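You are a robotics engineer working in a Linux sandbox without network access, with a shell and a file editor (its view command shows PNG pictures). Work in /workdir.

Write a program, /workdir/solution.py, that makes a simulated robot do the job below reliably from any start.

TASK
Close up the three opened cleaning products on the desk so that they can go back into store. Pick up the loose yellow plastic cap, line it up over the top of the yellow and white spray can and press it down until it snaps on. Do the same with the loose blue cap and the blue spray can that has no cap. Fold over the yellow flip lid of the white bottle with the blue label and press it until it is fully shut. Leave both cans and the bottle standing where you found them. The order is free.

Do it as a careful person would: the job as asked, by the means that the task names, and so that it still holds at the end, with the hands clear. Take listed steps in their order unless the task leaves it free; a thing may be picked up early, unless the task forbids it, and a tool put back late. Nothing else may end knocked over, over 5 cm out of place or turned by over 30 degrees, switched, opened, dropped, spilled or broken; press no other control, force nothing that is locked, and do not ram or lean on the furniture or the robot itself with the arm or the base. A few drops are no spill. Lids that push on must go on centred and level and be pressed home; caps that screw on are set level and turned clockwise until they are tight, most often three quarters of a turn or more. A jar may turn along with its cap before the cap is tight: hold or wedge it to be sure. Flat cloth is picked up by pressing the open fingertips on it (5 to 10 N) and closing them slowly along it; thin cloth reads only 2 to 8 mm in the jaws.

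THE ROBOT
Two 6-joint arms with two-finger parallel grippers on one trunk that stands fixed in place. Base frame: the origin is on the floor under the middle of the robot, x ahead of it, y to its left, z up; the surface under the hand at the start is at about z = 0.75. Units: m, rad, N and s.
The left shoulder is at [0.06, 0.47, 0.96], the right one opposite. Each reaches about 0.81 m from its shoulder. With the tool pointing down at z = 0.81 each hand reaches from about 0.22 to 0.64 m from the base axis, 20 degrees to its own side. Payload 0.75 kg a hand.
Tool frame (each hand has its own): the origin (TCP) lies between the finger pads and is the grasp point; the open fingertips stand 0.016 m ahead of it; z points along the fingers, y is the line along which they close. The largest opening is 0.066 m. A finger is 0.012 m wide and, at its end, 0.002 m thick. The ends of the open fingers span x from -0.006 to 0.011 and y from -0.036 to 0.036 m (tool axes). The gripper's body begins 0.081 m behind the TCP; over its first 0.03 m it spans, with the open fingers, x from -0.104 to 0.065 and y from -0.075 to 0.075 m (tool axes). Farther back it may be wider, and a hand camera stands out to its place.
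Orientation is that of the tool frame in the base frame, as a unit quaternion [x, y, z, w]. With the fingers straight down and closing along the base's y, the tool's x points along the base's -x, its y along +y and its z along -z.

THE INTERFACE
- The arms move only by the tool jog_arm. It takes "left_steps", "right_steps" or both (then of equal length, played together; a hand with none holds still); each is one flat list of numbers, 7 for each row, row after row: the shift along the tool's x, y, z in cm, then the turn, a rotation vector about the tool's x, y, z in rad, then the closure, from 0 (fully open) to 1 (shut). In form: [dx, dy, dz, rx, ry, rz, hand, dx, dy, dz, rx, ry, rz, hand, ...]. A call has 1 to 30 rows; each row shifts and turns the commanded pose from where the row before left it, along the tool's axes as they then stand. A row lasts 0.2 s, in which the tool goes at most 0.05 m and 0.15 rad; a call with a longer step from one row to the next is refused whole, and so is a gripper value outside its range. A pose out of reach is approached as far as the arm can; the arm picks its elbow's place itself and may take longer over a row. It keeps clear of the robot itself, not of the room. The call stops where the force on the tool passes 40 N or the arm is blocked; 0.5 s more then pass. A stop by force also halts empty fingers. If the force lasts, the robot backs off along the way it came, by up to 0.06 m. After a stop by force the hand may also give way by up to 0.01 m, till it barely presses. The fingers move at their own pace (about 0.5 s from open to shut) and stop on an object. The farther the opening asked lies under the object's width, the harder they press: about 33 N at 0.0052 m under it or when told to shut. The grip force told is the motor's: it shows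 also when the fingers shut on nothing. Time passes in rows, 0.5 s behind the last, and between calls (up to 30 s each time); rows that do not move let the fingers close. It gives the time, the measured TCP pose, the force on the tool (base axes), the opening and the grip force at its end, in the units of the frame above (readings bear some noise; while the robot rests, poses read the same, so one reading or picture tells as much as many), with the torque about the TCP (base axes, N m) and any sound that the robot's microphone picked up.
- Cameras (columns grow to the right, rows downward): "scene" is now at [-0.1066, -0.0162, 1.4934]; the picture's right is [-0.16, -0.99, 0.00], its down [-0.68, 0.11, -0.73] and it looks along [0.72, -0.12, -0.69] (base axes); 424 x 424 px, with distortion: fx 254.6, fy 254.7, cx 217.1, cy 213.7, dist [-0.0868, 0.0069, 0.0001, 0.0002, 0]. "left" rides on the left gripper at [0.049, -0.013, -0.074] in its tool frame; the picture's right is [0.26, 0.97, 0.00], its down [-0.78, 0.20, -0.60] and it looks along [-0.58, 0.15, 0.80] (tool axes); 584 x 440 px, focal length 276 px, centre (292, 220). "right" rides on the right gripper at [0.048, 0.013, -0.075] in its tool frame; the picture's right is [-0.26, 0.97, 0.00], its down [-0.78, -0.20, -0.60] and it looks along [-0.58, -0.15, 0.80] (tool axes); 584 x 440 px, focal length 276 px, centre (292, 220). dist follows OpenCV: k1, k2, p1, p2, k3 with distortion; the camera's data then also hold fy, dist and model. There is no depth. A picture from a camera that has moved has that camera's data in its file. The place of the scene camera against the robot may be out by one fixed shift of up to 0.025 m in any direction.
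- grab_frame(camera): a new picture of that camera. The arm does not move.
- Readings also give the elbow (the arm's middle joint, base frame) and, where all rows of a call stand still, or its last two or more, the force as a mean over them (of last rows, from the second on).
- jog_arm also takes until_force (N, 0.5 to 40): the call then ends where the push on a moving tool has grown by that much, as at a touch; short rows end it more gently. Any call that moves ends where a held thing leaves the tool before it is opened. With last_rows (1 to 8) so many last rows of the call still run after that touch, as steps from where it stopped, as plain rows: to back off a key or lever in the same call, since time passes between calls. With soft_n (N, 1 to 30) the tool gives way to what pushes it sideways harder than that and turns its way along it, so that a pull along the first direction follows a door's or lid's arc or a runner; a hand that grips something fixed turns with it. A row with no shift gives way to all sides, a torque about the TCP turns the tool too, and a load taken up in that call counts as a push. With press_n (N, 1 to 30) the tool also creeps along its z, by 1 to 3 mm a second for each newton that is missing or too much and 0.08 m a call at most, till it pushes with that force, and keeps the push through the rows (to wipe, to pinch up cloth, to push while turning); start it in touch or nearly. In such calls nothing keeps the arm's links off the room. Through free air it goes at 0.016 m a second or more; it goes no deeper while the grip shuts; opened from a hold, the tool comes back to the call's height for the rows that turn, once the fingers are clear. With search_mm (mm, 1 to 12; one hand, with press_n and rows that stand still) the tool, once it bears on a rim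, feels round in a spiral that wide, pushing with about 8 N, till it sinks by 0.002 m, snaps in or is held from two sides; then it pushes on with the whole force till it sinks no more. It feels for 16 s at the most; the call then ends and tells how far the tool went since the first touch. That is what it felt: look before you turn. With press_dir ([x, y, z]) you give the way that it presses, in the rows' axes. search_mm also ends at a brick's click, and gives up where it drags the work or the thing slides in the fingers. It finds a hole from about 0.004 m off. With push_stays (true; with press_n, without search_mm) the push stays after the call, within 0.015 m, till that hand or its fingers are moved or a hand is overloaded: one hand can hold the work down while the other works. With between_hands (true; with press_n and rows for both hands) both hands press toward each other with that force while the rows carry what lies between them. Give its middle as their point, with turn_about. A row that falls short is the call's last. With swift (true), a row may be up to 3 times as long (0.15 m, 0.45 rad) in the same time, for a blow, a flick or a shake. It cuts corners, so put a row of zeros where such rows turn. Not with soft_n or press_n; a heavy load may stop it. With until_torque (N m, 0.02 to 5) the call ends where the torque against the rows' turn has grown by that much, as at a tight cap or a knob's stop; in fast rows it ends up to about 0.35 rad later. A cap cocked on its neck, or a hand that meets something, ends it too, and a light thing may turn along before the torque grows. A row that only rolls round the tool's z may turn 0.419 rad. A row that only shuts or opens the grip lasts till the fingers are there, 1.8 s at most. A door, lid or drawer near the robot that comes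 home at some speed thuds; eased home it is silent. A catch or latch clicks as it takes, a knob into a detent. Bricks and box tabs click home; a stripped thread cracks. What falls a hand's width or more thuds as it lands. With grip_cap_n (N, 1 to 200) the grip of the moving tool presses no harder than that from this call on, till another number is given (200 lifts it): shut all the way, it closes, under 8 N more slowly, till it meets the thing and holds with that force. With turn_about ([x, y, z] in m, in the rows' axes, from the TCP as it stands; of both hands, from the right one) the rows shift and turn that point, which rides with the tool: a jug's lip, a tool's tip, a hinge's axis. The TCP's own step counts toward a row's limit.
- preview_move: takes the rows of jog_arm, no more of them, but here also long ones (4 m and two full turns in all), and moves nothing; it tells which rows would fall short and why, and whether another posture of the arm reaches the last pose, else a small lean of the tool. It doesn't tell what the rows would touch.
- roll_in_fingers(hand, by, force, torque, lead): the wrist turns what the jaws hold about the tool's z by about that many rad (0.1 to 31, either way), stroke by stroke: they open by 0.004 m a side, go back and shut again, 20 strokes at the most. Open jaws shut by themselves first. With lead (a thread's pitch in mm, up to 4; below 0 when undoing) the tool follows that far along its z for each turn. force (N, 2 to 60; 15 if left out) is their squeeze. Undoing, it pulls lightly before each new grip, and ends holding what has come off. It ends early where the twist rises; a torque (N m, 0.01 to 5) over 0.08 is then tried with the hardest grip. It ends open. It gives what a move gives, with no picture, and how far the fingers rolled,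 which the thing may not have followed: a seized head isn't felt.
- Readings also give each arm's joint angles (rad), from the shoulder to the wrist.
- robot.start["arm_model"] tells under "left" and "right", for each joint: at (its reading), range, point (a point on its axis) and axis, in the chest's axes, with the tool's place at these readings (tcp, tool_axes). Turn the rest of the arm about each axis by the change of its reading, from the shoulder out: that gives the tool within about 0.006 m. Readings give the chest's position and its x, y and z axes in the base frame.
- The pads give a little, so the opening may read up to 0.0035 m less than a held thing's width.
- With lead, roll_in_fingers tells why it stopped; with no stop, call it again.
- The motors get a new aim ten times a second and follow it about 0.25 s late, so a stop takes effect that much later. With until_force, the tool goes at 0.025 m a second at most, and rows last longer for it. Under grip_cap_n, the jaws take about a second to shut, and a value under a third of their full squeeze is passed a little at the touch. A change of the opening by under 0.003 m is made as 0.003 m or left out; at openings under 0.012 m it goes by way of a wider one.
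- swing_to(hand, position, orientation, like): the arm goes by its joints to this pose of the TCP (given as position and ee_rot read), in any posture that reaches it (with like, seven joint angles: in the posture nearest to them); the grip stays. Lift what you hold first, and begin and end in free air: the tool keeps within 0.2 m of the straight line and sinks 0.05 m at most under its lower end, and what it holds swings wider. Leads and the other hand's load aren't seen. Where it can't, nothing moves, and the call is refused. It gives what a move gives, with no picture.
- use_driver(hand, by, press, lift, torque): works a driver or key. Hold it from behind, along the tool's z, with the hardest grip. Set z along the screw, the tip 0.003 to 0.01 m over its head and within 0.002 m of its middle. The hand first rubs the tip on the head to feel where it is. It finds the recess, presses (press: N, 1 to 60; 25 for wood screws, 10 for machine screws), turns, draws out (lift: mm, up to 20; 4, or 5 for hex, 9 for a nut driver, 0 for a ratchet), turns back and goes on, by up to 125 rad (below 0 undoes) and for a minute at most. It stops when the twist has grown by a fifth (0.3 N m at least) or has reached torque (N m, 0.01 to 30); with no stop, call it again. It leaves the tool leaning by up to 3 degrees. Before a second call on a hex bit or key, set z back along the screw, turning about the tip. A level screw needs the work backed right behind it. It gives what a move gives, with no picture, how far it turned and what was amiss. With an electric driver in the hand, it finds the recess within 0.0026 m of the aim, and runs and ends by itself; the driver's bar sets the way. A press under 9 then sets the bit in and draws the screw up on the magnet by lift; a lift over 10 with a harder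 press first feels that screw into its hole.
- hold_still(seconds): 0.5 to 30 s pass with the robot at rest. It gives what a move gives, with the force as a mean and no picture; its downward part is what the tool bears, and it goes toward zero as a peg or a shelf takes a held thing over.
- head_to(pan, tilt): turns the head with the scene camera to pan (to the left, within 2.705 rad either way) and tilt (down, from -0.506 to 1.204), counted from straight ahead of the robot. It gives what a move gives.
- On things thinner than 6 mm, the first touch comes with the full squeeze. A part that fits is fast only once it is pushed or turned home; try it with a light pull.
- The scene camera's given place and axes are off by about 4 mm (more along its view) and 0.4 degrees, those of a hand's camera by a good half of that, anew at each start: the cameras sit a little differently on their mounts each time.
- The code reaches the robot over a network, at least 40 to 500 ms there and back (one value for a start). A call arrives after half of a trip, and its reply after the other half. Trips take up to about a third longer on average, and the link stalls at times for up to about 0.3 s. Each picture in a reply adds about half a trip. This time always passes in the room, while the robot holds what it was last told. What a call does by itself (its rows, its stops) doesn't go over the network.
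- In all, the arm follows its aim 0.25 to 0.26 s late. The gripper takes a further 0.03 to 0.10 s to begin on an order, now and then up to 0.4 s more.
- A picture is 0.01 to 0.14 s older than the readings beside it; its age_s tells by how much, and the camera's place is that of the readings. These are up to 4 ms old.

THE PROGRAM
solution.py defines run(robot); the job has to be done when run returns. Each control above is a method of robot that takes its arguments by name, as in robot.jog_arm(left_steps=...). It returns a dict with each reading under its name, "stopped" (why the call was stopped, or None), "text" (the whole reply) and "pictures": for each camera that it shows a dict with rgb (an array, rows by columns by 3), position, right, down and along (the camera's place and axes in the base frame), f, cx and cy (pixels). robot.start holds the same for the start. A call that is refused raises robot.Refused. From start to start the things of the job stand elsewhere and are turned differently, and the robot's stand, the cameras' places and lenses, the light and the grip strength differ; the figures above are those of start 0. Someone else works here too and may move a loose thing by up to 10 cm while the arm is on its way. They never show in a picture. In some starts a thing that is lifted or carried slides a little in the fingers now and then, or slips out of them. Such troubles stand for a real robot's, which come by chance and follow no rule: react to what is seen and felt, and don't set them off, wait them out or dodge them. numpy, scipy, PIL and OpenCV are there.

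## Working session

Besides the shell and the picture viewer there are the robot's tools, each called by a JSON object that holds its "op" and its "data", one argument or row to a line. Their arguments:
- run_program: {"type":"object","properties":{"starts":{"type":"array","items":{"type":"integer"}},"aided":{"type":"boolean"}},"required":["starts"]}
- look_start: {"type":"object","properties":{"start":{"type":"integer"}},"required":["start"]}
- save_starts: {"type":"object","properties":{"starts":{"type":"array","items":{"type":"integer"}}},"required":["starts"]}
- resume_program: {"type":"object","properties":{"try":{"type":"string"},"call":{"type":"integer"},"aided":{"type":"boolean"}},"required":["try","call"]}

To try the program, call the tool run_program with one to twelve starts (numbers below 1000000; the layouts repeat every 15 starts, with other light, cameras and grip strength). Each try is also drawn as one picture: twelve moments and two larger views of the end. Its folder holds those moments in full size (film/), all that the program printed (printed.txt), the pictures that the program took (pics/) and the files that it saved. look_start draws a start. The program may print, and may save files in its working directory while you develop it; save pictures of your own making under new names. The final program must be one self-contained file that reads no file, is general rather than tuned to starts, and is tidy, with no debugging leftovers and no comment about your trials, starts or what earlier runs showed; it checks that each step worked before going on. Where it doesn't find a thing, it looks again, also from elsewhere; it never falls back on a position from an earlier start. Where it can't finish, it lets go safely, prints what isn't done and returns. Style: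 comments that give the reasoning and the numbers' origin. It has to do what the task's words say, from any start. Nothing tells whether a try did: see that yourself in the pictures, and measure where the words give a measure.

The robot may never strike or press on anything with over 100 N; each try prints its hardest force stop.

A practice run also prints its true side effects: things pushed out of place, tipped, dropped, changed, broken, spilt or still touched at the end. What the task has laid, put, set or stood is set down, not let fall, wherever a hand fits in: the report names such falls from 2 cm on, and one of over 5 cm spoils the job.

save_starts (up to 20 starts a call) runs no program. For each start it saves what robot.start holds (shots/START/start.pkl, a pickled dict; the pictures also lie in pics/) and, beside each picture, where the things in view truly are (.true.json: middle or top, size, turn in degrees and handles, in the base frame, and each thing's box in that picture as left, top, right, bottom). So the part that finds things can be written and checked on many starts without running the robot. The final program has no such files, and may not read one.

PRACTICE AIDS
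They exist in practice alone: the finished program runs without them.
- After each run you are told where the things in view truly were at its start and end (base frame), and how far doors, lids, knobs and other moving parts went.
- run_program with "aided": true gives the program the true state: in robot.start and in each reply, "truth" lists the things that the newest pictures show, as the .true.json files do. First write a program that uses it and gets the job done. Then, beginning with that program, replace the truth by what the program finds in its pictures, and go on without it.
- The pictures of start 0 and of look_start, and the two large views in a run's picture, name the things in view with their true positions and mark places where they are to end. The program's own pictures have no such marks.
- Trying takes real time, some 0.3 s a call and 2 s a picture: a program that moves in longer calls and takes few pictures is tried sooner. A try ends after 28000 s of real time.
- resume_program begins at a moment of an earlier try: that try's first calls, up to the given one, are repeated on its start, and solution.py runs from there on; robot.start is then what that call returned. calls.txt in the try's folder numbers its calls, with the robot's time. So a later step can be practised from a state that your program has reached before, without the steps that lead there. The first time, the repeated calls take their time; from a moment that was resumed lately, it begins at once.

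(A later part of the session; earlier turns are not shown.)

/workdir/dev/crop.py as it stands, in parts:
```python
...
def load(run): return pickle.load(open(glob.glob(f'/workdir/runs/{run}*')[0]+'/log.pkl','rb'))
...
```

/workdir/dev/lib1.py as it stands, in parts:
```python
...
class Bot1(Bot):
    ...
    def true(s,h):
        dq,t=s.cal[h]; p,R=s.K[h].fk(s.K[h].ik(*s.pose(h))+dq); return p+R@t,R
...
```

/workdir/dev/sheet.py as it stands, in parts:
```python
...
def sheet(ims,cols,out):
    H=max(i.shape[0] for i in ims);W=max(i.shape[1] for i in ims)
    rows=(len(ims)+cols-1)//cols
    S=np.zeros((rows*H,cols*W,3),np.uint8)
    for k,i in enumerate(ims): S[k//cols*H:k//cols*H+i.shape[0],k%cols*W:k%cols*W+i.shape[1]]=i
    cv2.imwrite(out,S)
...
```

```bash
cd /workdir; cat dev/an8.py; cat dev/sheet.py; cat dev/crop.py; cat tab.py; python3 tab.py
```

```text
from fit0 import *
from scipy.optimize import least_squares
np.set_printoptions(linewidth=200,suppress=True,precision=2)
def fingers(g):
    xa,xb,zt,yi,yo,a1,a2,b1,b2=g; X=[];T=[]; u=np.linspace(.12,.88,8)[:,None]; k=np.linspace(.002,.022,12)[:,None]
    for s in (-1,1):
        A=np.array([xa,s*yi,zt]);B=np.array([xb,s*yi,zt]);B2=np.array([xb,s*yo,zt]); d1=np.array([a1,s*a2,-1]); d2=np.array([b1,s*b2,-1])
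        X+=[A+u*(B-A),A+k*d1,B2+k*d2]; T+=[np.tile((B-A)*s,(8,1)),np.tile(-d1*s,(12,1)),np.tile(d2*s,(12,1))]
    return np.concatenate(X),np.concatenate(T)
g=np.array([-.003,.008,.016,.034,.035,-.42,.05,.25,.35]); D=[]
for s in range(20):
    d=pickle.load(open(f'../shots/{s}/start.pkl','rb'))
    for h in ('left','right'):
        v=prep(View(d['pictures'][h])); v.free[:]=99; p=np.array(d[h+'_position']); R=Rot.from_quat(d[h+'_ee_rot']).as_matrix()
        v.C=R.T@(v.C-p); v.R=R.T@v.R; D.append(dict(v=v,t=np.zeros(3),s=s,h=h))
for it,reach in enumerate([0,10,6,4,3,2]):
    X,T=fingers(g); K=np.array(['a']*len(X))
    for d in D:
        v=d['v']; p,n=pix(v,X,T,v.C+d['t'],v.R); d['n']=n
        if reach: d['q'],d['w']=edges(v,p,n,K,reach)
        else: d['q'],d['w']=p+coarse(v,p,n,K,15),np.ones(len(p))
    def res(x):
        X,T=fingers(x[:9]); t=x[9:].reshape(-1,3)
        return np.r_[np.concatenate([((d['v'].proj(X,d['v'].C+t[i],d['v'].R)-d['q'])*d['n']).sum(1)*d['w'] for i,d in enumerate(D)]),t.mean(0)*1e5,(x[5:9]-[-.42,.05,.25,.35])*3]
    x=least_squares(res,np.r_[g,np.concatenate([d['t'] for d in D])],loss='soft_l1',f_scale=.5,x_scale=np.r_[[.001]*5,[.05]*4,[.001]*120],max_nfev=12).x
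    if reach: g=x[:9]
    for i,d in enumerate(D): d['t']=x[9+3*i:12+3*i]
    print(g[:5]*1e3,g[5:],np.median(np.abs(res(x))))
print('normal check (dark inside if >0):',np.mean(np.sign(D[0]['v'].sample(D[0]['v'].L,(D[0]['q']+3*D[0]['n'])[:,None])-D[0]['v'].sample(D[0]['v'].L,(D[0]['q']-3*D[0]['n'])[:,None]))))
for d in D:
    if d['s'] in (0,2,11,7): print(d['s'],d['h'],d['t']*1e3)
print(np.std([d['t'] for d in D],0)*1e3)
import sys,pickle,cv2,numpy as np,glob
def sheet(ims,cols,out):
    H=max(i.shape[0] for i in ims);W=max(i.shape[1] for i in ims)
    rows=(len(ims)+cols-1)//cols
    S=np.zeros((rows*H,cols*W,3),np.uint8)
    for k,i in enumerate(ims): S[k//cols*H:k//cols*H+i.shape[0],k%cols*W:k%cols*W+i.shape[1]]=i
    cv2.imwrite(out,S)
if __name__=='__main__':
    run=glob.glob(f'/workdir/runs/{sys.argv[1]}*')[0]
    L=pickle.load(open(run+'/log.pkl','rb'))
    idx=eval(sys.argv[2]) if len(sys.argv)>2 else range(len(L['shots']))
    sc=float(sys.argv[3]) if len(sys.argv)>3 else 1
    cols=int(sys.argv[4]) if len(sys.argv)>4 else 3
    ims=[]
    for k in idx:
        s=L['shots'][k]; im=s['pic']['rgb'][:,:,::-1]
        if s['cam']!='scene': im=im[::-1,::-1]
        im=cv2.resize(np.ascontiguousarray(im),None,fx=sc,fy=sc,interpolation=cv2.INTER_AREA if sc<1 else cv2.INTER_CUBIC)
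        cv2.putText(im,f"{k} {s['tag']}",(5,18),0,0.55,(0,0,255),2); ims.append(im)
    sheet(ims,cols,'/workdir/v/s.png')
import sys,pickle,cv2,numpy as np,glob
from sheet import sheet
def load(run): return pickle.load(open(glob.glob(f'/workdir/runs/{run}*')[0]+'/log.pkl','rb'))
def crop(im,x0,y0,w,h,sc):
    "in upright (turned) picture coords"
    c=np.ascontiguousarray(im[::-1,::-1,::-1][y0:y0+h,x0:x0+w])
    return cv2.resize(c,None,fx=sc,fy=sc,interpolation=cv2.INTER_CUBIC)
import pickle,json,numpy as np
for s in range(20):
    d=pickle.load(open(f'shots/{s}/start.pkl','rb'))
    th={}
    for c in ['scene','left','right']:
        t=json.load(open(f'shots/{s}/pics/000_{c}.true.json'))
        for x in t['things']:
            th[(x['name'],tuple(x['centre']))]=x
    print('start',s,'L',d['left_position'],d['left_ee_rot'],'R',d['right_position'],d['right_ee_rot'],'head',d['head pan, tilt'],'cam',d['pictures']['scene']['position'],d['pictures']['scene']['f'], d['pictures']['left']['f'],d['pictures']['right']['f'],d['chest position'])
    for k,x in th.items():
        print('    ',x['name'],x['centre'],x.get('size'),x.get('yaw'),x.get('foot_top_z'),x.get('pivot'),x.get('axis'),x.get('now'))
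start 0 L [0.2892, 0.0289, 1.1007] [0.0, 1.0, 0.006, -0.003] R [0.2742, -0.2241, 1.1514] [-0.001, 1.0, -0.003, -0.003] head [-0.161, 0.757] cam [-0.1066 -0.0162  1.4934] 254.6 275.5 275.5 [-0.0001, 0.0, 0.96]
     furniture polish can [0.49, -0.238, 0.847] [0.057, 0.057, 0.195] 135.0 [0.75, 0.945] None None None
     air freshener can [0.395, -0.373, 0.847] [0.057, 0.057, 0.195] 170.0 [0.75, 0.945] None None None
     cream cleaner flip lid [0.421, 0.08, 0.974] None None None [0.41, 0.08, 0.957] [0.0, 1.0, 0.0] 110.0
     cream cleaner [0.39, 0.08, 0.853] [0.08, 0.046, 0.205] -90.0 [0.75, 0.955] None None None
     lid [0.27, -0.06, 0.776] [0.057, 0.057, 0.052] -90.0 [0.75, 0.802] None None None
     lid [0.27, -0.28, 0.776] [0.057, 0.057, 0.052] -90.0 [0.75, 0.802] None None None
start 1 L [0.2867, 0.0477, 1.101] [0.0, 1.0, 0.006, -0.003] R [0.3425, -0.2403, 1.1025] [-0.001, 1.0, -0.003, -0.004] head [-0.166, 0.871] cam [-0.1143 -0.0155  1.4822] 253.4 275.5 275.5 [0.0, 0.0, 0.9599]
     furniture polish can [0.487, -0.068, 0.847] [0.057, 0.057, 0.195] -141.0 [0.75, 0.945] None None None
     air freshener can [0.341, -0.255, 0.847] [0.057, 0.057, 0.195] -99.0 [0.75, 0.945] None None None
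     cream cleaner flip lid [0.37, 0.13, 0.974] None None None [0.36, 0.13, 0.957] [0.0, 1.0, 0.0] 110.0
     cream cleaner [0.34, 0.13, 0.853] [0.08, 0.046, 0.205] -90.0 [0.75, 0.955] None None None
     lid [0.22, -0.01, 0.776] [0.057, 0.057, 0.052] -90.0 [0.75, 0.802] None None None
     lid [0.22, -0.23, 0.776] [0.057, 0.057, 0.052] -90.0 [0.75, 0.802] None None None
start 2 L [0.277, 0.0865, 1.1022] [0.001, 1.0, 0.005, -0.003] R [0.2569, -0.1344, 1.1302] [0.0, 1.0, -0.004, -0.002] head [-0.106, 0.733] cam [-0.1044 -0.0108  1.4958] 231.4 275.5 275.5 [0.0002, -0.0, 0.9601]
     furniture polish can [0.383, -0.079, 0.847] [0.057, 0.057, 0.195] 62.0 [0.75, 0.945] None None None
     air freshener can [0.525, -0.219, 0.847] [0.057, 0.057, 0.195] 84.0 [0.75, 0.945] None None None
     cream cleaner flip lid [0.421, 0.13, 0.974] None None None [0.41, 0.13, 0.957] [0.0, 1.0, 0.0] 110.0
     cream cleaner [0.39, 0.13, 0.853] [0.08, 0.046, 0.205] -90.0 [0.75, 0.955] None None None
     lid [0.27, -0.01, 0.776] [0.057, 0.057, 0.052] -90.0 [0.75, 0.802] None None None
     lid [0.27, -0.23, 0.776] [0.057, 0.057, 0.052] -90.0 [0.75, 0.802] None None None
start 3 L [0.2832, 0.0658, 1.1018] [0.0, 1.0, 0.005, -0.003] R [0.3112, -0.169, 1.1031] [-0.001, 1.0, -0.004, -0.003] head [0.03, 0.778] cam [-0.1068  0.0029  1.4912] 255.0 275.5 275.5 [-0.0001, -0.0002, 0.9601]
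     furniture polish can [0.53, -0.075, 0.847] [0.057, 0.057, 0.195] 58.0 [0.75, 0.945] None None None
     air freshener can [0.493, -0.24, 0.847] [0.057, 0.057, 0.195] -102.0 [0.75, 0.945] None None None
     cream cleaner flip lid [0.42, 0.13, 0.974] None None None [0.41, 0.13, 0.957] [0.0, 1.0, 0.0] 110.0
     cream cleaner [0.39, 0.13, 0.853] [0.08, 0.046, 0.205] -90.0 [0.75, 0.955] None None None
     lid [0.27, -0.23, 0.776] [0.057, 0.057, 0.052] -90.0 [0.75, 0.802] None None None
     lid [0.27, -0.01, 0.776] [0.057, 0.057, 0.052] -90.0 [0.75, 0.802] None None None
start 4 L [0.3048, 0.1816, 1.1021] [0.001, 1.0, 0.005, -0.003] R [0.2887, -0.0305, 1.1011] [-0.001, 1.0, -0.006, -0.003] head [0.274, 0.958] cam [-0.123   0.0236  1.4743] 229.7 275.5 275.5 [0.0001, -0.0, 0.96]
     furniture polish can [0.454, 0.141, 0.847] [0.057, 0.057, 0.195] -109.0 [0.75, 0.945] None None None
     air freshener can [0.503, -0.067, 0.847] [0.057, 0.057, 0.195] -113.0 [0.75, 0.945] None None None
     cream cleaner flip lid [0.42, 0.23, 0.974] None None None [0.41, 0.23, 0.957] [0.0, 1.0, 0.0] 110.0
     cream cleaner [0.39, 0.23, 0.853] [0.08, 0.046, 0.205] -90.0 [0.75, 0.955] None None None
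     lid [0.27, 0.09, 0.776] [0.057, 0.057, 0.052] -90.0 [0.75, 0.802] None None None
     lid [0.27, -0.13, 0.776] [0.057, 0.057, 0.052] -90.0 [0.75, 0.802] None None None
start 5 L [0.3007, 0.4701, 1.1582] [-0.001, 1.0, -0.001, -0.003] R [0.2718, -0.2279, 1.1656] [0.0, 1.0, -0.003, -0.002] head [-0.234, 0.895] cam [-0.1173 -0.0214  1.48  ] 242.2 275.5 275.5 [-0.0001, 0.0003, 0.96]
     furniture polish can [0.54, -0.283, 0.847] [0.057, 0.057, 0.195] 163.0 [0.75, 0.945] None None None
     air freshener can [0.349, -0.355, 0.847] [0.057, 0.057, 0.195] 30.0 [0.75, 0.945] None None None
     cream cleaner flip lid [0.471, 0.13, 0.974] None None None [0.46, 0.13, 0.957] [0.0, 1.0, 0.0] 110.0
     lid [0.32, -0.23, 0.776] [0.057, 0.057, 0.052] -90.0 [0.75, 0.802] None None None
     lid [0.32, -0.01, 0.776] [0.057, 0.057, 0.052] -90.0 [0.75, 0.802] None None None
start 6 L [0.2876, 0.0411, 1.1008] [0.001, 1.0, 0.006, -0.003] R [0.2783, -0.3131, 1.1605] [0.0, 1.0, -0.003, -0.002] head [-0.124, 0.951] cam [-0.1197 -0.0109  1.4749] 223.5 275.5 275.5 [-0.0, -0.0, 0.9599]
     furniture polish can [0.334, -0.173, 0.847] [0.057, 0.057, 0.195] -115.0 [0.75, 0.945] None None None
     air freshener can [0.422, -0.365, 0.847] [0.057, 0.057, 0.195] -44.0 [0.75, 0.945] None None None
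     cream cleaner flip lid [0.421, 0.08, 0.974] None None None [0.41, 0.08, 0.957] [0.0, 1.0, 0.0] 110.0
     cream cleaner [0.39, 0.08, 0.853] [0.08, 0.046, 0.205] -90.0 [0.75, 0.955] None None None
     lid [0.27, -0.06, 0.776] [0.057, 0.057, 0.052] -90.0 [0.75, 0.802] None None None
     lid [0.27, -0.28, 0.776] [0.057, 0.057, 0.052] -90.0 [0.75, 0.802] None None None
start 7 L [0.2846, 0.4022, 1.1037] [0.002, 1.0, 0.001, -0.004] R [0.3967, -0.4708, 1.0988] [0.0, 1.0, 0.0, -0.005] head [0.332, 0.88] cam [-0.1187  0.0305  1.4814] 218.8 275.5 275.5 [-0.0, 0.0001, 0.96]
     furniture polish can [0.39, 0.336, 0.847] [0.057, 0.057, 0.195] -167.0 [0.75, 0.945] None None None
     air freshener can [0.45, 0.21, 0.847] [0.057, 0.057, 0.195] -15.0 [0.75, 0.945] None None None
     cream cleaner flip lid [0.239, 0.425, 0.974] None None None [0.232, 0.418, 0.957] [-0.71, 0.71, 0.0] 110.0
     cream cleaner [0.218, 0.404, 0.853] [0.08, 0.046, 0.205] -45.0 [0.75, 0.955] None None None
     lid [0.233, 0.219, 0.776] [0.057, 0.057, 0.052] -45.0 [0.75, 0.802] None None None
start 8 L [0.3968, 0.4707, 1.0989] [0.0, 1.0, 0.0, -0.005] R [0.3589, -0.4052, 1.1039] [0.0, 1.0, -0.001, -0.003] head [-0.248, 0.703] cam [-0.1054 -0.0257  1.4989] 249.7 275.5 275.5 [0.0, 0.0, 0.9601]
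     furniture polish can [0.367, -0.203, 0.847] [0.057, 0.057, 0.195] -3.0 [0.75, 0.945] None None None
     air freshener can [0.553, -0.455, 0.847] [0.057, 0.057, 0.195] -114.0 [0.75, 0.945] None None None
     cream cleaner flip lid [0.42, 0.08, 0.974] None None None [0.41, 0.08, 0.957] [0.0, 1.0, 0.0] 110.0
     paper ball [0.48, 0.561, 0.766] [0.048, 0.051, 0.033] -90.0 [0.75, 0.783] None None None
     lid [0.27, -0.28, 0.776] [0.057, 0.057, 0.052] -90.0 [0.75, 0.802] None None None
     squeegee [0.29, 0.62, 0.762] [0.25, 0.18, 0.025] -90.0 [0.75, 0.775] None None None
     paper cup [0.55, 0.68, 0.806] [0.09, 0.088, 0.112] -90.0 [0.75, 0.862] None None None
     spray head [0.716, -0.626, 0.884] [0.094, 0.034, 0.244] -71.0 [0.762, 1.006] None None None
start 9 L [0.2764, 0.0896, 1.1014] [0.001, 1.0, 0.006, -0.004] R [0.2634, -0.1225, 1.102] [-0.001, 1.0, -0.005, -0.002] head [-0.059, 1.056] cam [-0.1282 -0.0046  1.4662] 240.7 275.5 275.5 [-0.0001, 0.0001, 0.9599]
     furniture polish can [0.454, 0.091, 0.847] [0.057, 0.057, 0.195] 142.0 [0.75, 0.945] None None None
     air freshener can [0.33, -0.17, 0.847] [0.057, 0.057, 0.195] -170.0 [0.75, 0.945] None None None
     cream cleaner flip lid [0.371, 0.13, 0.974] None None None [0.36, 0.13, 0.957] [0.0, 1.0, 0.0] 110.0
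     cream cleaner [0.34, 0.13, 0.853] [0.08, 0.046, 0.205] -90.0 [0.75, 0.955] None None None
     lid [0.22, -0.01, 0.776] [0.057, 0.057, 0.052] -90.0 [0.75, 0.802] None None None
     lid [0.22, -0.23, 0.776] [0.057, 0.057, 0.052] -90.0 [0.75, 0.802] None None None
start 10 L [0.2774, 0.0853, 1.1022] [0.001, 1.0, 0.005, -0.003] R [0.2707, -0.1038, 1.102] [0.0, 1.0, -0.005, -0.004] head [-0.07, 0.846] cam [-0.1115 -0.0067  1.4845] 231.9 275.5 275.5 [-0.0, -0.0, 0.9599]
     furniture polish can [0.343, 0.029, 0.847] [0.057, 0.057, 0.195] -95.0 [0.75, 0.945] None None None
     air freshener can [0.409, -0.302, 0.847] [0.057, 0.057, 0.195] 13.0 [0.75, 0.945] None None None
     cream cleaner flip lid [0.421, 0.18, 0.974] None None None [0.41, 0.18, 0.957] [0.0, 1.0, 0.0] 110.0
     cream cleaner [0.39, 0.18, 0.853] [0.08, 0.046, 0.205] -90.0 [0.75, 0.955] None None None
     lid [0.27, 0.04, 0.776] [0.057, 0.057, 0.052] -90.0 [0.75, 0.802] None None None
     lid [0.27, -0.18, 0.776] [0.057, 0.057, 0.052] -90.0 [0.75, 0.802] None None None
start 11 L [0.2821, 0.0705, 1.101] [0.0, 1.0, 0.006, -0.003] R [0.2989, -0.1897, 1.1325] [-0.001, 1.0, -0.003, -0.004] head [-0.119, 0.962] cam [-0.1206 -0.0102  1.474 ] 222.9 275.5 275.5 [0.0, -0.0001, 0.9601]
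     furniture polish can [0.532, -0.099, 0.847] [0.057, 0.057, 0.195] -49.0 [0.75, 0.945] None None None
     air freshener can [0.49, -0.219, 0.847] [0.057, 0.057, 0.195] -32.0 [0.75, 0.945] None None None
     cream cleaner flip lid [0.42, 0.08, 0.974] None None None [0.41, 0.08, 0.957] [0.0, 1.0, 0.0] 110.0
     cream cleaner [0.39, 0.08, 0.853] [0.08, 0.046, 0.205] -90.0 [0.75, 0.955] None None None
     lid [0.27, -0.06, 0.776] [0.057, 0.057, 0.052] -90.0 [0.75, 0.802] None None None
     lid [0.27, -0.28, 0.776] [0.057, 0.057, 0.052] -90.0 [0.75, 0.802] None None None
start 12 L [0.2875, 0.0405, 1.1011] [0.0, 1.0, 0.006, -0.003] R [0.3223, -0.2668, 1.1031] [-0.001, 1.0, -0.004, -0.004] head [-0.283, 1.005] cam [-0.127  -0.0233  1.4702] 231.0 275.5 275.5 [-0.0, -0.0001, 0.96]
     furniture polish can [0.247, -0.13, 0.847] [0.057, 0.057, 0.195] -29.0 [0.75, 0.945] None None None
     air freshener can [0.351, -0.433, 0.847] [0.057, 0.057, 0.195] 49.0 [0.75, 0.945] None None None
     cream cleaner flip lid [0.37, 0.13, 0.974] None None None [0.36, 0.13, 0.957] [0.0, 1.0, 0.0] 110.0
     cream cleaner [0.34, 0.13, 0.853] [0.08, 0.046, 0.205] -90.0 [0.75, 0.955] None None None
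     lid [0.22, -0.01, 0.776] [0.057, 0.057, 0.052] -90.0 [0.75, 0.802] None None None
     lid [0.22, -0.23, 0.776] [0.057, 0.057, 0.052] -90.0 [0.75, 0.802] None None None
start 13 L [0.2854, 0.0545, 1.101] [0.001, 1.0, 0.006, -0.004] R [0.2719, -0.2274, 1.1477] [0.0, 1.0, -0.004, -0.002] head [-0.075, 0.84] cam [-0.1111 -0.0072  1.4852] 223.7 275.5 275.5 [0.0, 0.0001, 0.9599]
     furniture polish can [0.512, -0.05, 0.847] [0.057, 0.057, 0.195] -48.0 [0.75, 0.945] None None None
     air freshener can [0.443, -0.307, 0.847] [0.057, 0.057, 0.195] 6.0 [0.75, 0.945] None None None
     cream cleaner flip lid [0.471, 0.08, 0.974] None None None [0.46, 0.08, 0.957] [0.0, 1.0, 0.0] 110.0
     cream cleaner [0.44, 0.08, 0.853] [0.08, 0.046, 0.205] -90.0 [0.75, 0.955] None None None
     lid [0.32, -0.06, 0.776] [0.057, 0.057, 0.052] -90.0 [0.75, 0.802] None None None
     lid [0.32, -0.28, 0.776] [0.057, 0.057, 0.052] -90.0 [0.75, 0.802] None None None
start 14 L [0.288, 0.0383, 1.1006] [0.0, 1.0, 0.006, -0.003] R [0.3022, -0.2898, 1.158] [0.0, 1.0, -0.003, -0.004] head [-0.243, 0.855] cam [-0.1146 -0.0229  1.4837] 242.3 275.5 275.5 [-0.0001, -0.0001, 0.96]
     furniture polish can [0.37, -0.177, 0.847] [0.057, 0.057, 0.195] -32.0 [0.75, 0.945] None None None
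     air freshener can [0.303, -0.332, 0.847] [0.057, 0.057, 0.195] -161.0 [0.75, 0.945] None None None
     cream cleaner flip lid [0.371, 0.13, 0.974] None None None [0.36, 0.13, 0.957] [0.0, 1.0, 0.0] 110.0
     cream cleaner [0.34, 0.13, 0.853] [0.08, 0.046, 0.205] -90.0 [0.75, 0.955] None None None
     lid [0.22, -0.01, 0.776] [0.057, 0.057, 0.052] -90.0 [0.75, 0.802] None None None
     lid [0.22, -0.23, 0.776] [0.057, 0.057, 0.052] -90.0 [0.75, 0.802] None None None
start 15 L [0.3968, 0.4705, 1.1341] [0.0, 1.0, 0.0, -0.005] R [0.3429, -0.3923, 1.1391] [-0.001, 1.0, 0.0, -0.003] head [-0.243, 0.888] cam [-0.1171 -0.0222  1.4805] 236.3 275.5 275.5 [-0.0001, 0.0001, 0.96]
     furniture polish can [0.49, -0.238, 0.847] [0.057, 0.057, 0.195] 135.0 [0.75, 0.945] None None None
     air freshener can [0.395, -0.373, 0.847] [0.057, 0.057, 0.195] 170.0 [0.75, 0.945] None None None
     cream cleaner flip lid [0.421, 0.08, 0.974] None None None [0.41, 0.08, 0.957] [0.0, 1.0, 0.0] 110.0
     lid [0.27, -0.28, 0.776] [0.057, 0.057, 0.052] -90.0 [0.75, 0.802] None None None
     paper ball [0.48, 0.561, 0.766] [0.048, 0.051, 0.033] -90.0 [0.75, 0.783] None None None
     squeegee [0.29, 0.62, 0.762] [0.25, 0.18, 0.025] -90.0 [0.75, 0.775] None None None
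     paper cup [0.55, 0.68, 0.806] [0.09, 0.088, 0.112] -90.0 [0.75, 0.862] None None None
     spray head [0.715, -0.574, 0.884] [0.094, 0.034, 0.244] -71.0 [0.762, 1.006] None None None
start 16 L [0.2786, 0.0825, 1.1015] [0.0, 1.0, 0.005, -0.002] R [0.3131, -0.1667, 1.1231] [-0.001, 1.0, -0.004, -0.004] head [-0.066, 1.044] cam [-0.127  -0.0053  1.4671] 218.6 275.5 275.5 [0.0, -0.0001, 0.9601]
     furniture polish can [0.487, -0.068, 0.847] [0.057, 0.057, 0.195] -141.0 [0.75, 0.945] None None None
     air freshener can [0.341, -0.255, 0.847] [0.057, 0.057, 0.195] -99.0 [0.75, 0.945] None None None
     cream cleaner flip lid [0.37, 0.13, 0.974] None None None [0.36, 0.13, 0.957] [0.0, 1.0, 0.0] 110.0
     cream cleaner [0.34, 0.13, 0.853] [0.08, 0.046, 0.205] -90.0 [0.75, 0.955] None None None
     lid [0.22, -0.01, 0.776] [0.057, 0.057, 0.052] -90.0 [0.75, 0.802] None None None
     lid [0.22, -0.23, 0.776] [0.057, 0.057, 0.052] -90.0 [0.75, 0.802] None None None
start 17 L [0.2723, 0.1015, 1.1327] [0.001, 1.0, 0.005, -0.002] R [0.3108, -0.1701, 1.1033] [-0.001, 1.0, -0.003, -0.003] head [-0.232, 1.007] cam [-0.126  -0.0191  1.4702] 233.9 275.5 275.5 [0.0001, -0.0, 0.9601]
     furniture polish can [0.383, -0.079, 0.847] [0.057, 0.057, 0.195] 62.0 [0.75, 0.945] None None None
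     air freshener can [0.525, -0.219, 0.847] [0.057, 0.057, 0.195] 84.0 [0.75, 0.945] None None None
     cream cleaner flip lid [0.42, 0.13, 0.974] None None None [0.41, 0.13, 0.957] [0.0, 1.0, 0.0] 110.0
     cream cleaner [0.39, 0.13, 0.853] [0.08, 0.046, 0.205] -90.0 [0.75, 0.955] None None None
     lid [0.27, -0.23, 0.776] [0.057, 0.057, 0.052] -90.0 [0.75, 0.802] None None None
     lid [0.27, -0.01, 0.776] [0.057, 0.057, 0.052] -90.0 [0.75, 0.802] None None None
start 18 L [0.2723, 0.1007, 1.1019] [0.0, 1.0, 0.005, -0.003] R [0.3136, -0.165, 1.103] [-0.001, 1.0, -0.004, -0.003] head [-0.134, 0.75] cam [-0.1059 -0.0138  1.4939] 224.5 275.5 275.5 [0.0, -0.0001, 0.9601]
     furniture polish can [0.53, -0.075, 0.847] [0.057, 0.057, 0.195] 58.0 [0.75, 0.945] None None None
     air freshener can [0.493, -0.24, 0.847] [0.057, 0.057, 0.195] -102.0 [0.75, 0.945] None None None
     cream cleaner flip lid [0.42, 0.13, 0.974] None None None [0.41, 0.13, 0.957] [0.0, 1.0, 0.0] 110.0
     cream cleaner [0.39, 0.13, 0.853] [0.08, 0.046, 0.205] -90.0 [0.75, 0.955] None None None
     lid [0.27, -0.23, 0.776] [0.057, 0.057, 0.052] -90.0 [0.75, 0.802] None None None
     lid [0.27, -0.01, 0.776] [0.057, 0.057, 0.052] -90.0 [0.75, 0.802] None None None
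start 19 L [0.3345, 0.252, 1.1022] [0.001, 1.0, 0.003, -0.004] R [0.2784, -0.081, 1.1017] [0.0, 1.0, -0.005, -0.003] head [0.293, 0.951] cam [-0.1229  0.0254  1.4749] 222.2 275.5 275.5 [0.0, -0.0, 0.96]
     furniture polish can [0.454, 0.141, 0.847] [0.057, 0.057, 0.195] -109.0 [0.75, 0.945] None None None
     air freshener can [0.503, -0.067, 0.847] [0.057, 0.057, 0.195] -113.0 [0.75, 0.945] None None None
     cream cleaner flip lid [0.421, 0.23, 0.974] None None None [0.41, 0.23, 0.957] [0.0, 1.0, 0.0] 110.0
     cream cleaner [0.39, 0.23, 0.853] [0.08, 0.046, 0.205] -90.0 [0.75, 0.955] None None None
     lid [0.27, -0.13, 0.776] [0.057, 0.057, 0.052] -90.0 [0.75, 0.802] None None None
     lid [0.27, 0.09, 0.776] [0.057, 0.057, 0.052] -90.0 [0.75, 0.802] None None None
```

View /workdir/start0/pics/000_scene.png

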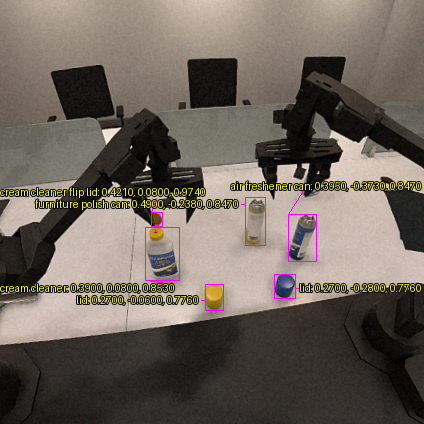

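```bash
cd /workdir; python3 - <<'E'
import pickle
L=pickle.load(open('runs/008_start0/log.pkl','rb'))
print([(i,s['cam'],s['tag']) for i,s in enumerate(L['shots'])])
L=pickle.load(open('runs/009_start0/log.pkl','rb'))
print([(i,s['cam'],s['tag']) for i,s in enumerate(L['shots'])])
print(L['start'].keys()); print({k:v for k,v in L['start']['pictures']['left'].items() if k!='rgb'});print({k:v for k,v in L['start']['pictures']['scene'].items() if k!='rgb'})
print(L['start']['truth'])
E
python3 dev/sheet.py 008 "range(9)" 0.85 3
```

```text
[(0, 'right', 'high'), (1, 'right', 'hover'), (2, 'right', 'around'), (3, 'right', 'held'), (4, 'right', 'lifted'), (5, 'right', 'behind'), (6, 'right', 'over'), (7, 'left', 'over'), (8, 'right', '0.23'), (9, 'right', '0.215'), (10, 'right', '0.205'), (11, 'right', 'p2'), (12, 'left', 'p2'), (13, 'right', 'p5'), (14, 'left', 'p5'), (15, 'right', 'p8'), (16, 'left', 'p8'), (17, 'right', 'p11'), (18, 'left', 'p11'), (19, 'right', 'end'), (20, 'left', 'end')]
[(0, 'right', 'behind'), (1, 'left', ''), (2, 'right', '71'), (3, 'right', '110'), (4, 'right', '149'), (5, 'left', ''), (6, 'right', 'pressed'), (7, 'left', ''), (8, 'right', 'end'), (9, 'left', '')]
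dict_keys(['stopped', 'text', 'time', 'left_position', 'left_ee_rot', 'left_force', 'left_torque', 'left_grip_width', 'left_grip_force', 'left_joint angles', 'left_elbow', 'right_position', 'right_ee_rot', 'right_force', 'right_torque', 'right_grip_width', 'right_grip_force', 'right_joint angles', 'right_elbow', 'chest position', 'chest axes', 'head pan, tilt', 'truth', 'pictures', 'arm_model'])
{'position': array([0.2418, 0.0153, 1.1749]), 'right': array([-0.255 ,  0.9668,  0.0149]), 'down': array([0.7795, 0.1964, 0.5949]), 'along': array([ 0.5723,  0.1633, -0.8036]), 'f': 275.5, 'cx': 292.0, 'cy': 220.0, 'age_s': 0.101}
{'position': array([-0.1066, -0.0162,  1.4934]), 'right': array([-0.16  , -0.9871,  0.    ]), 'down': array([-0.6776,  0.1098, -0.7272]), 'along': array([ 0.7178, -0.1164, -0.6865]), 'f': 254.6, 'cx': 217.1, 'cy': 213.7, 'fy': 254.7, 'dist': array([-0.0868,  0.0069,  0.0001,  0.0002,  0.    ]), 'model': 'radial', 'age_s': 0.097}
[{'name': 'furniture polish can', 'centre': [0.49, -0.238, 0.847], 'size': [0.057, 0.057, 0.195], 'yaw': 135.0, 'tilt': 0, 'foot_top_z': [0.75, 0.945]}, {'name': 'air freshener can', 'centre': [0.395, -0.373, 0.847], 'size': [0.057, 0.057, 0.195], 'yaw': 170.0, 'tilt': 0, 'foot_top_z': [0.75, 0.945]}, {'name': 'cream cleaner flip lid', 'centre': [0.421, 0.08, 0.974], 'handles': [[0.425, 0.08, 0.996]], 'moves': 'turns', 'axis': [0.0, 1.0, 0.0], 'pivot': [0.41, 0.08, 0.957], 'now': 110.0, 'shut_open': [0.0, 150.0]}, {'name': 'cream cleaner', 'centre': [0.39, 0.08, 0.853], 'size': [0.08, 0.046, 0.205], 'yaw': -90.0, 'tilt': 0, 'foot_top_z': [0.75, 0.955]}, {'name': 'lid', 'centre': [0.27, -0.06, 0.776], 'size': [0.057, 0.057, 0.052], 'yaw': -90.0, 'tilt': 0, 'foot_top_z': [0.75, 0.802]}, {'name': 'lid', 'centre': [0.27, -0.28, 0.776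], 'size': [0.057, 0.057, 0.052], 'yaw': -90.0, 'tilt': 0, 'foot_top_z': [0.75, 0.802]}]
```

View /workdir/v/s.png

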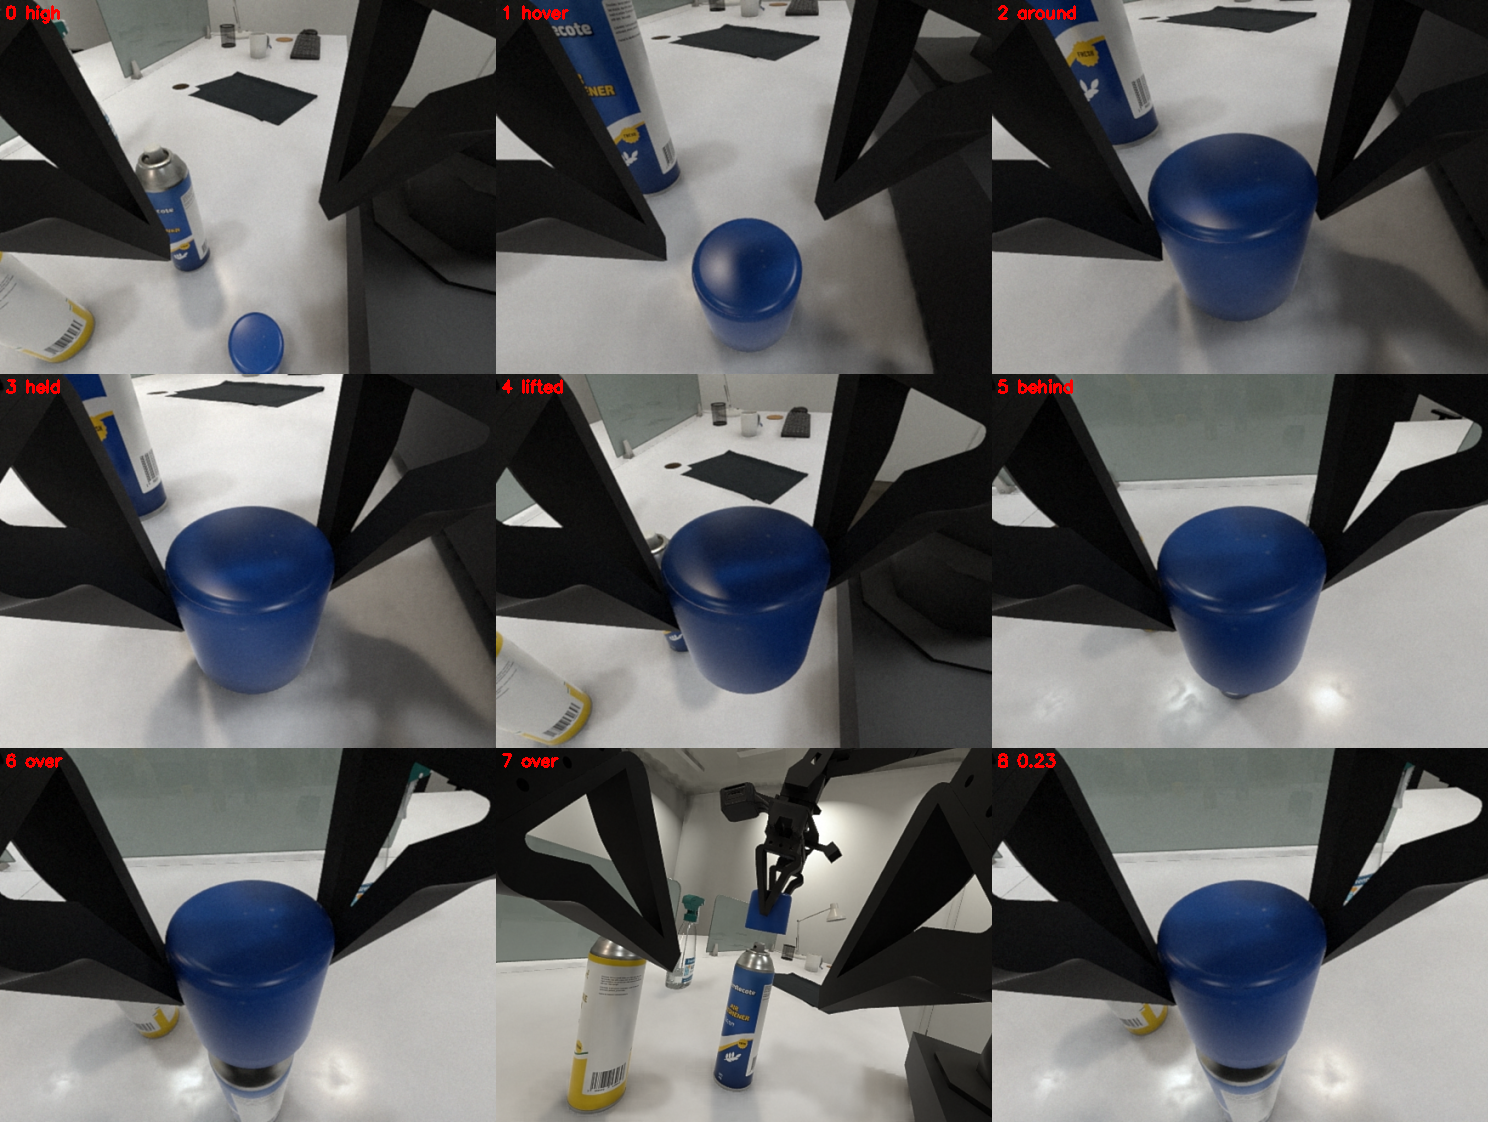

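```bash
cd /workdir; python3 - <<'E'
import pickle,cv2,numpy as np,sys
sys.path.insert(0,'dev')
from sheet import sheet
ims=[]
for s in [1,4,7,8,10,12]:
    d=pickle.load(open(f'shots/{s}/start.pkl','rb'))
    import json
    t=json.load(open(f'shots/{s}/pics/000_scene.true.json'))
    b=np.array([x['box'] for x in t['things'] if 'box' in x and ('can' in x['name'] or x['name'] in('lid','cream cleaner'))])
    cx,cy=(b[:,0].min()+b[:,2].max())//2,(b[:,1].min()+b[:,3].max())//2
    im=d['pictures']['scene']['rgb'][:,:,::-1]
    c=im[max(0,int(cy)-70):int(cy)+70,max(0,int(cx)-100):int(cx)+100]
    ims.append(cv2.resize(c,None,fx=3.5,fy=3.5,interpolation=cv2.INTER_CUBIC))
sheet(ims,2,'v/s.png')
E
```

```text
(no output)
```

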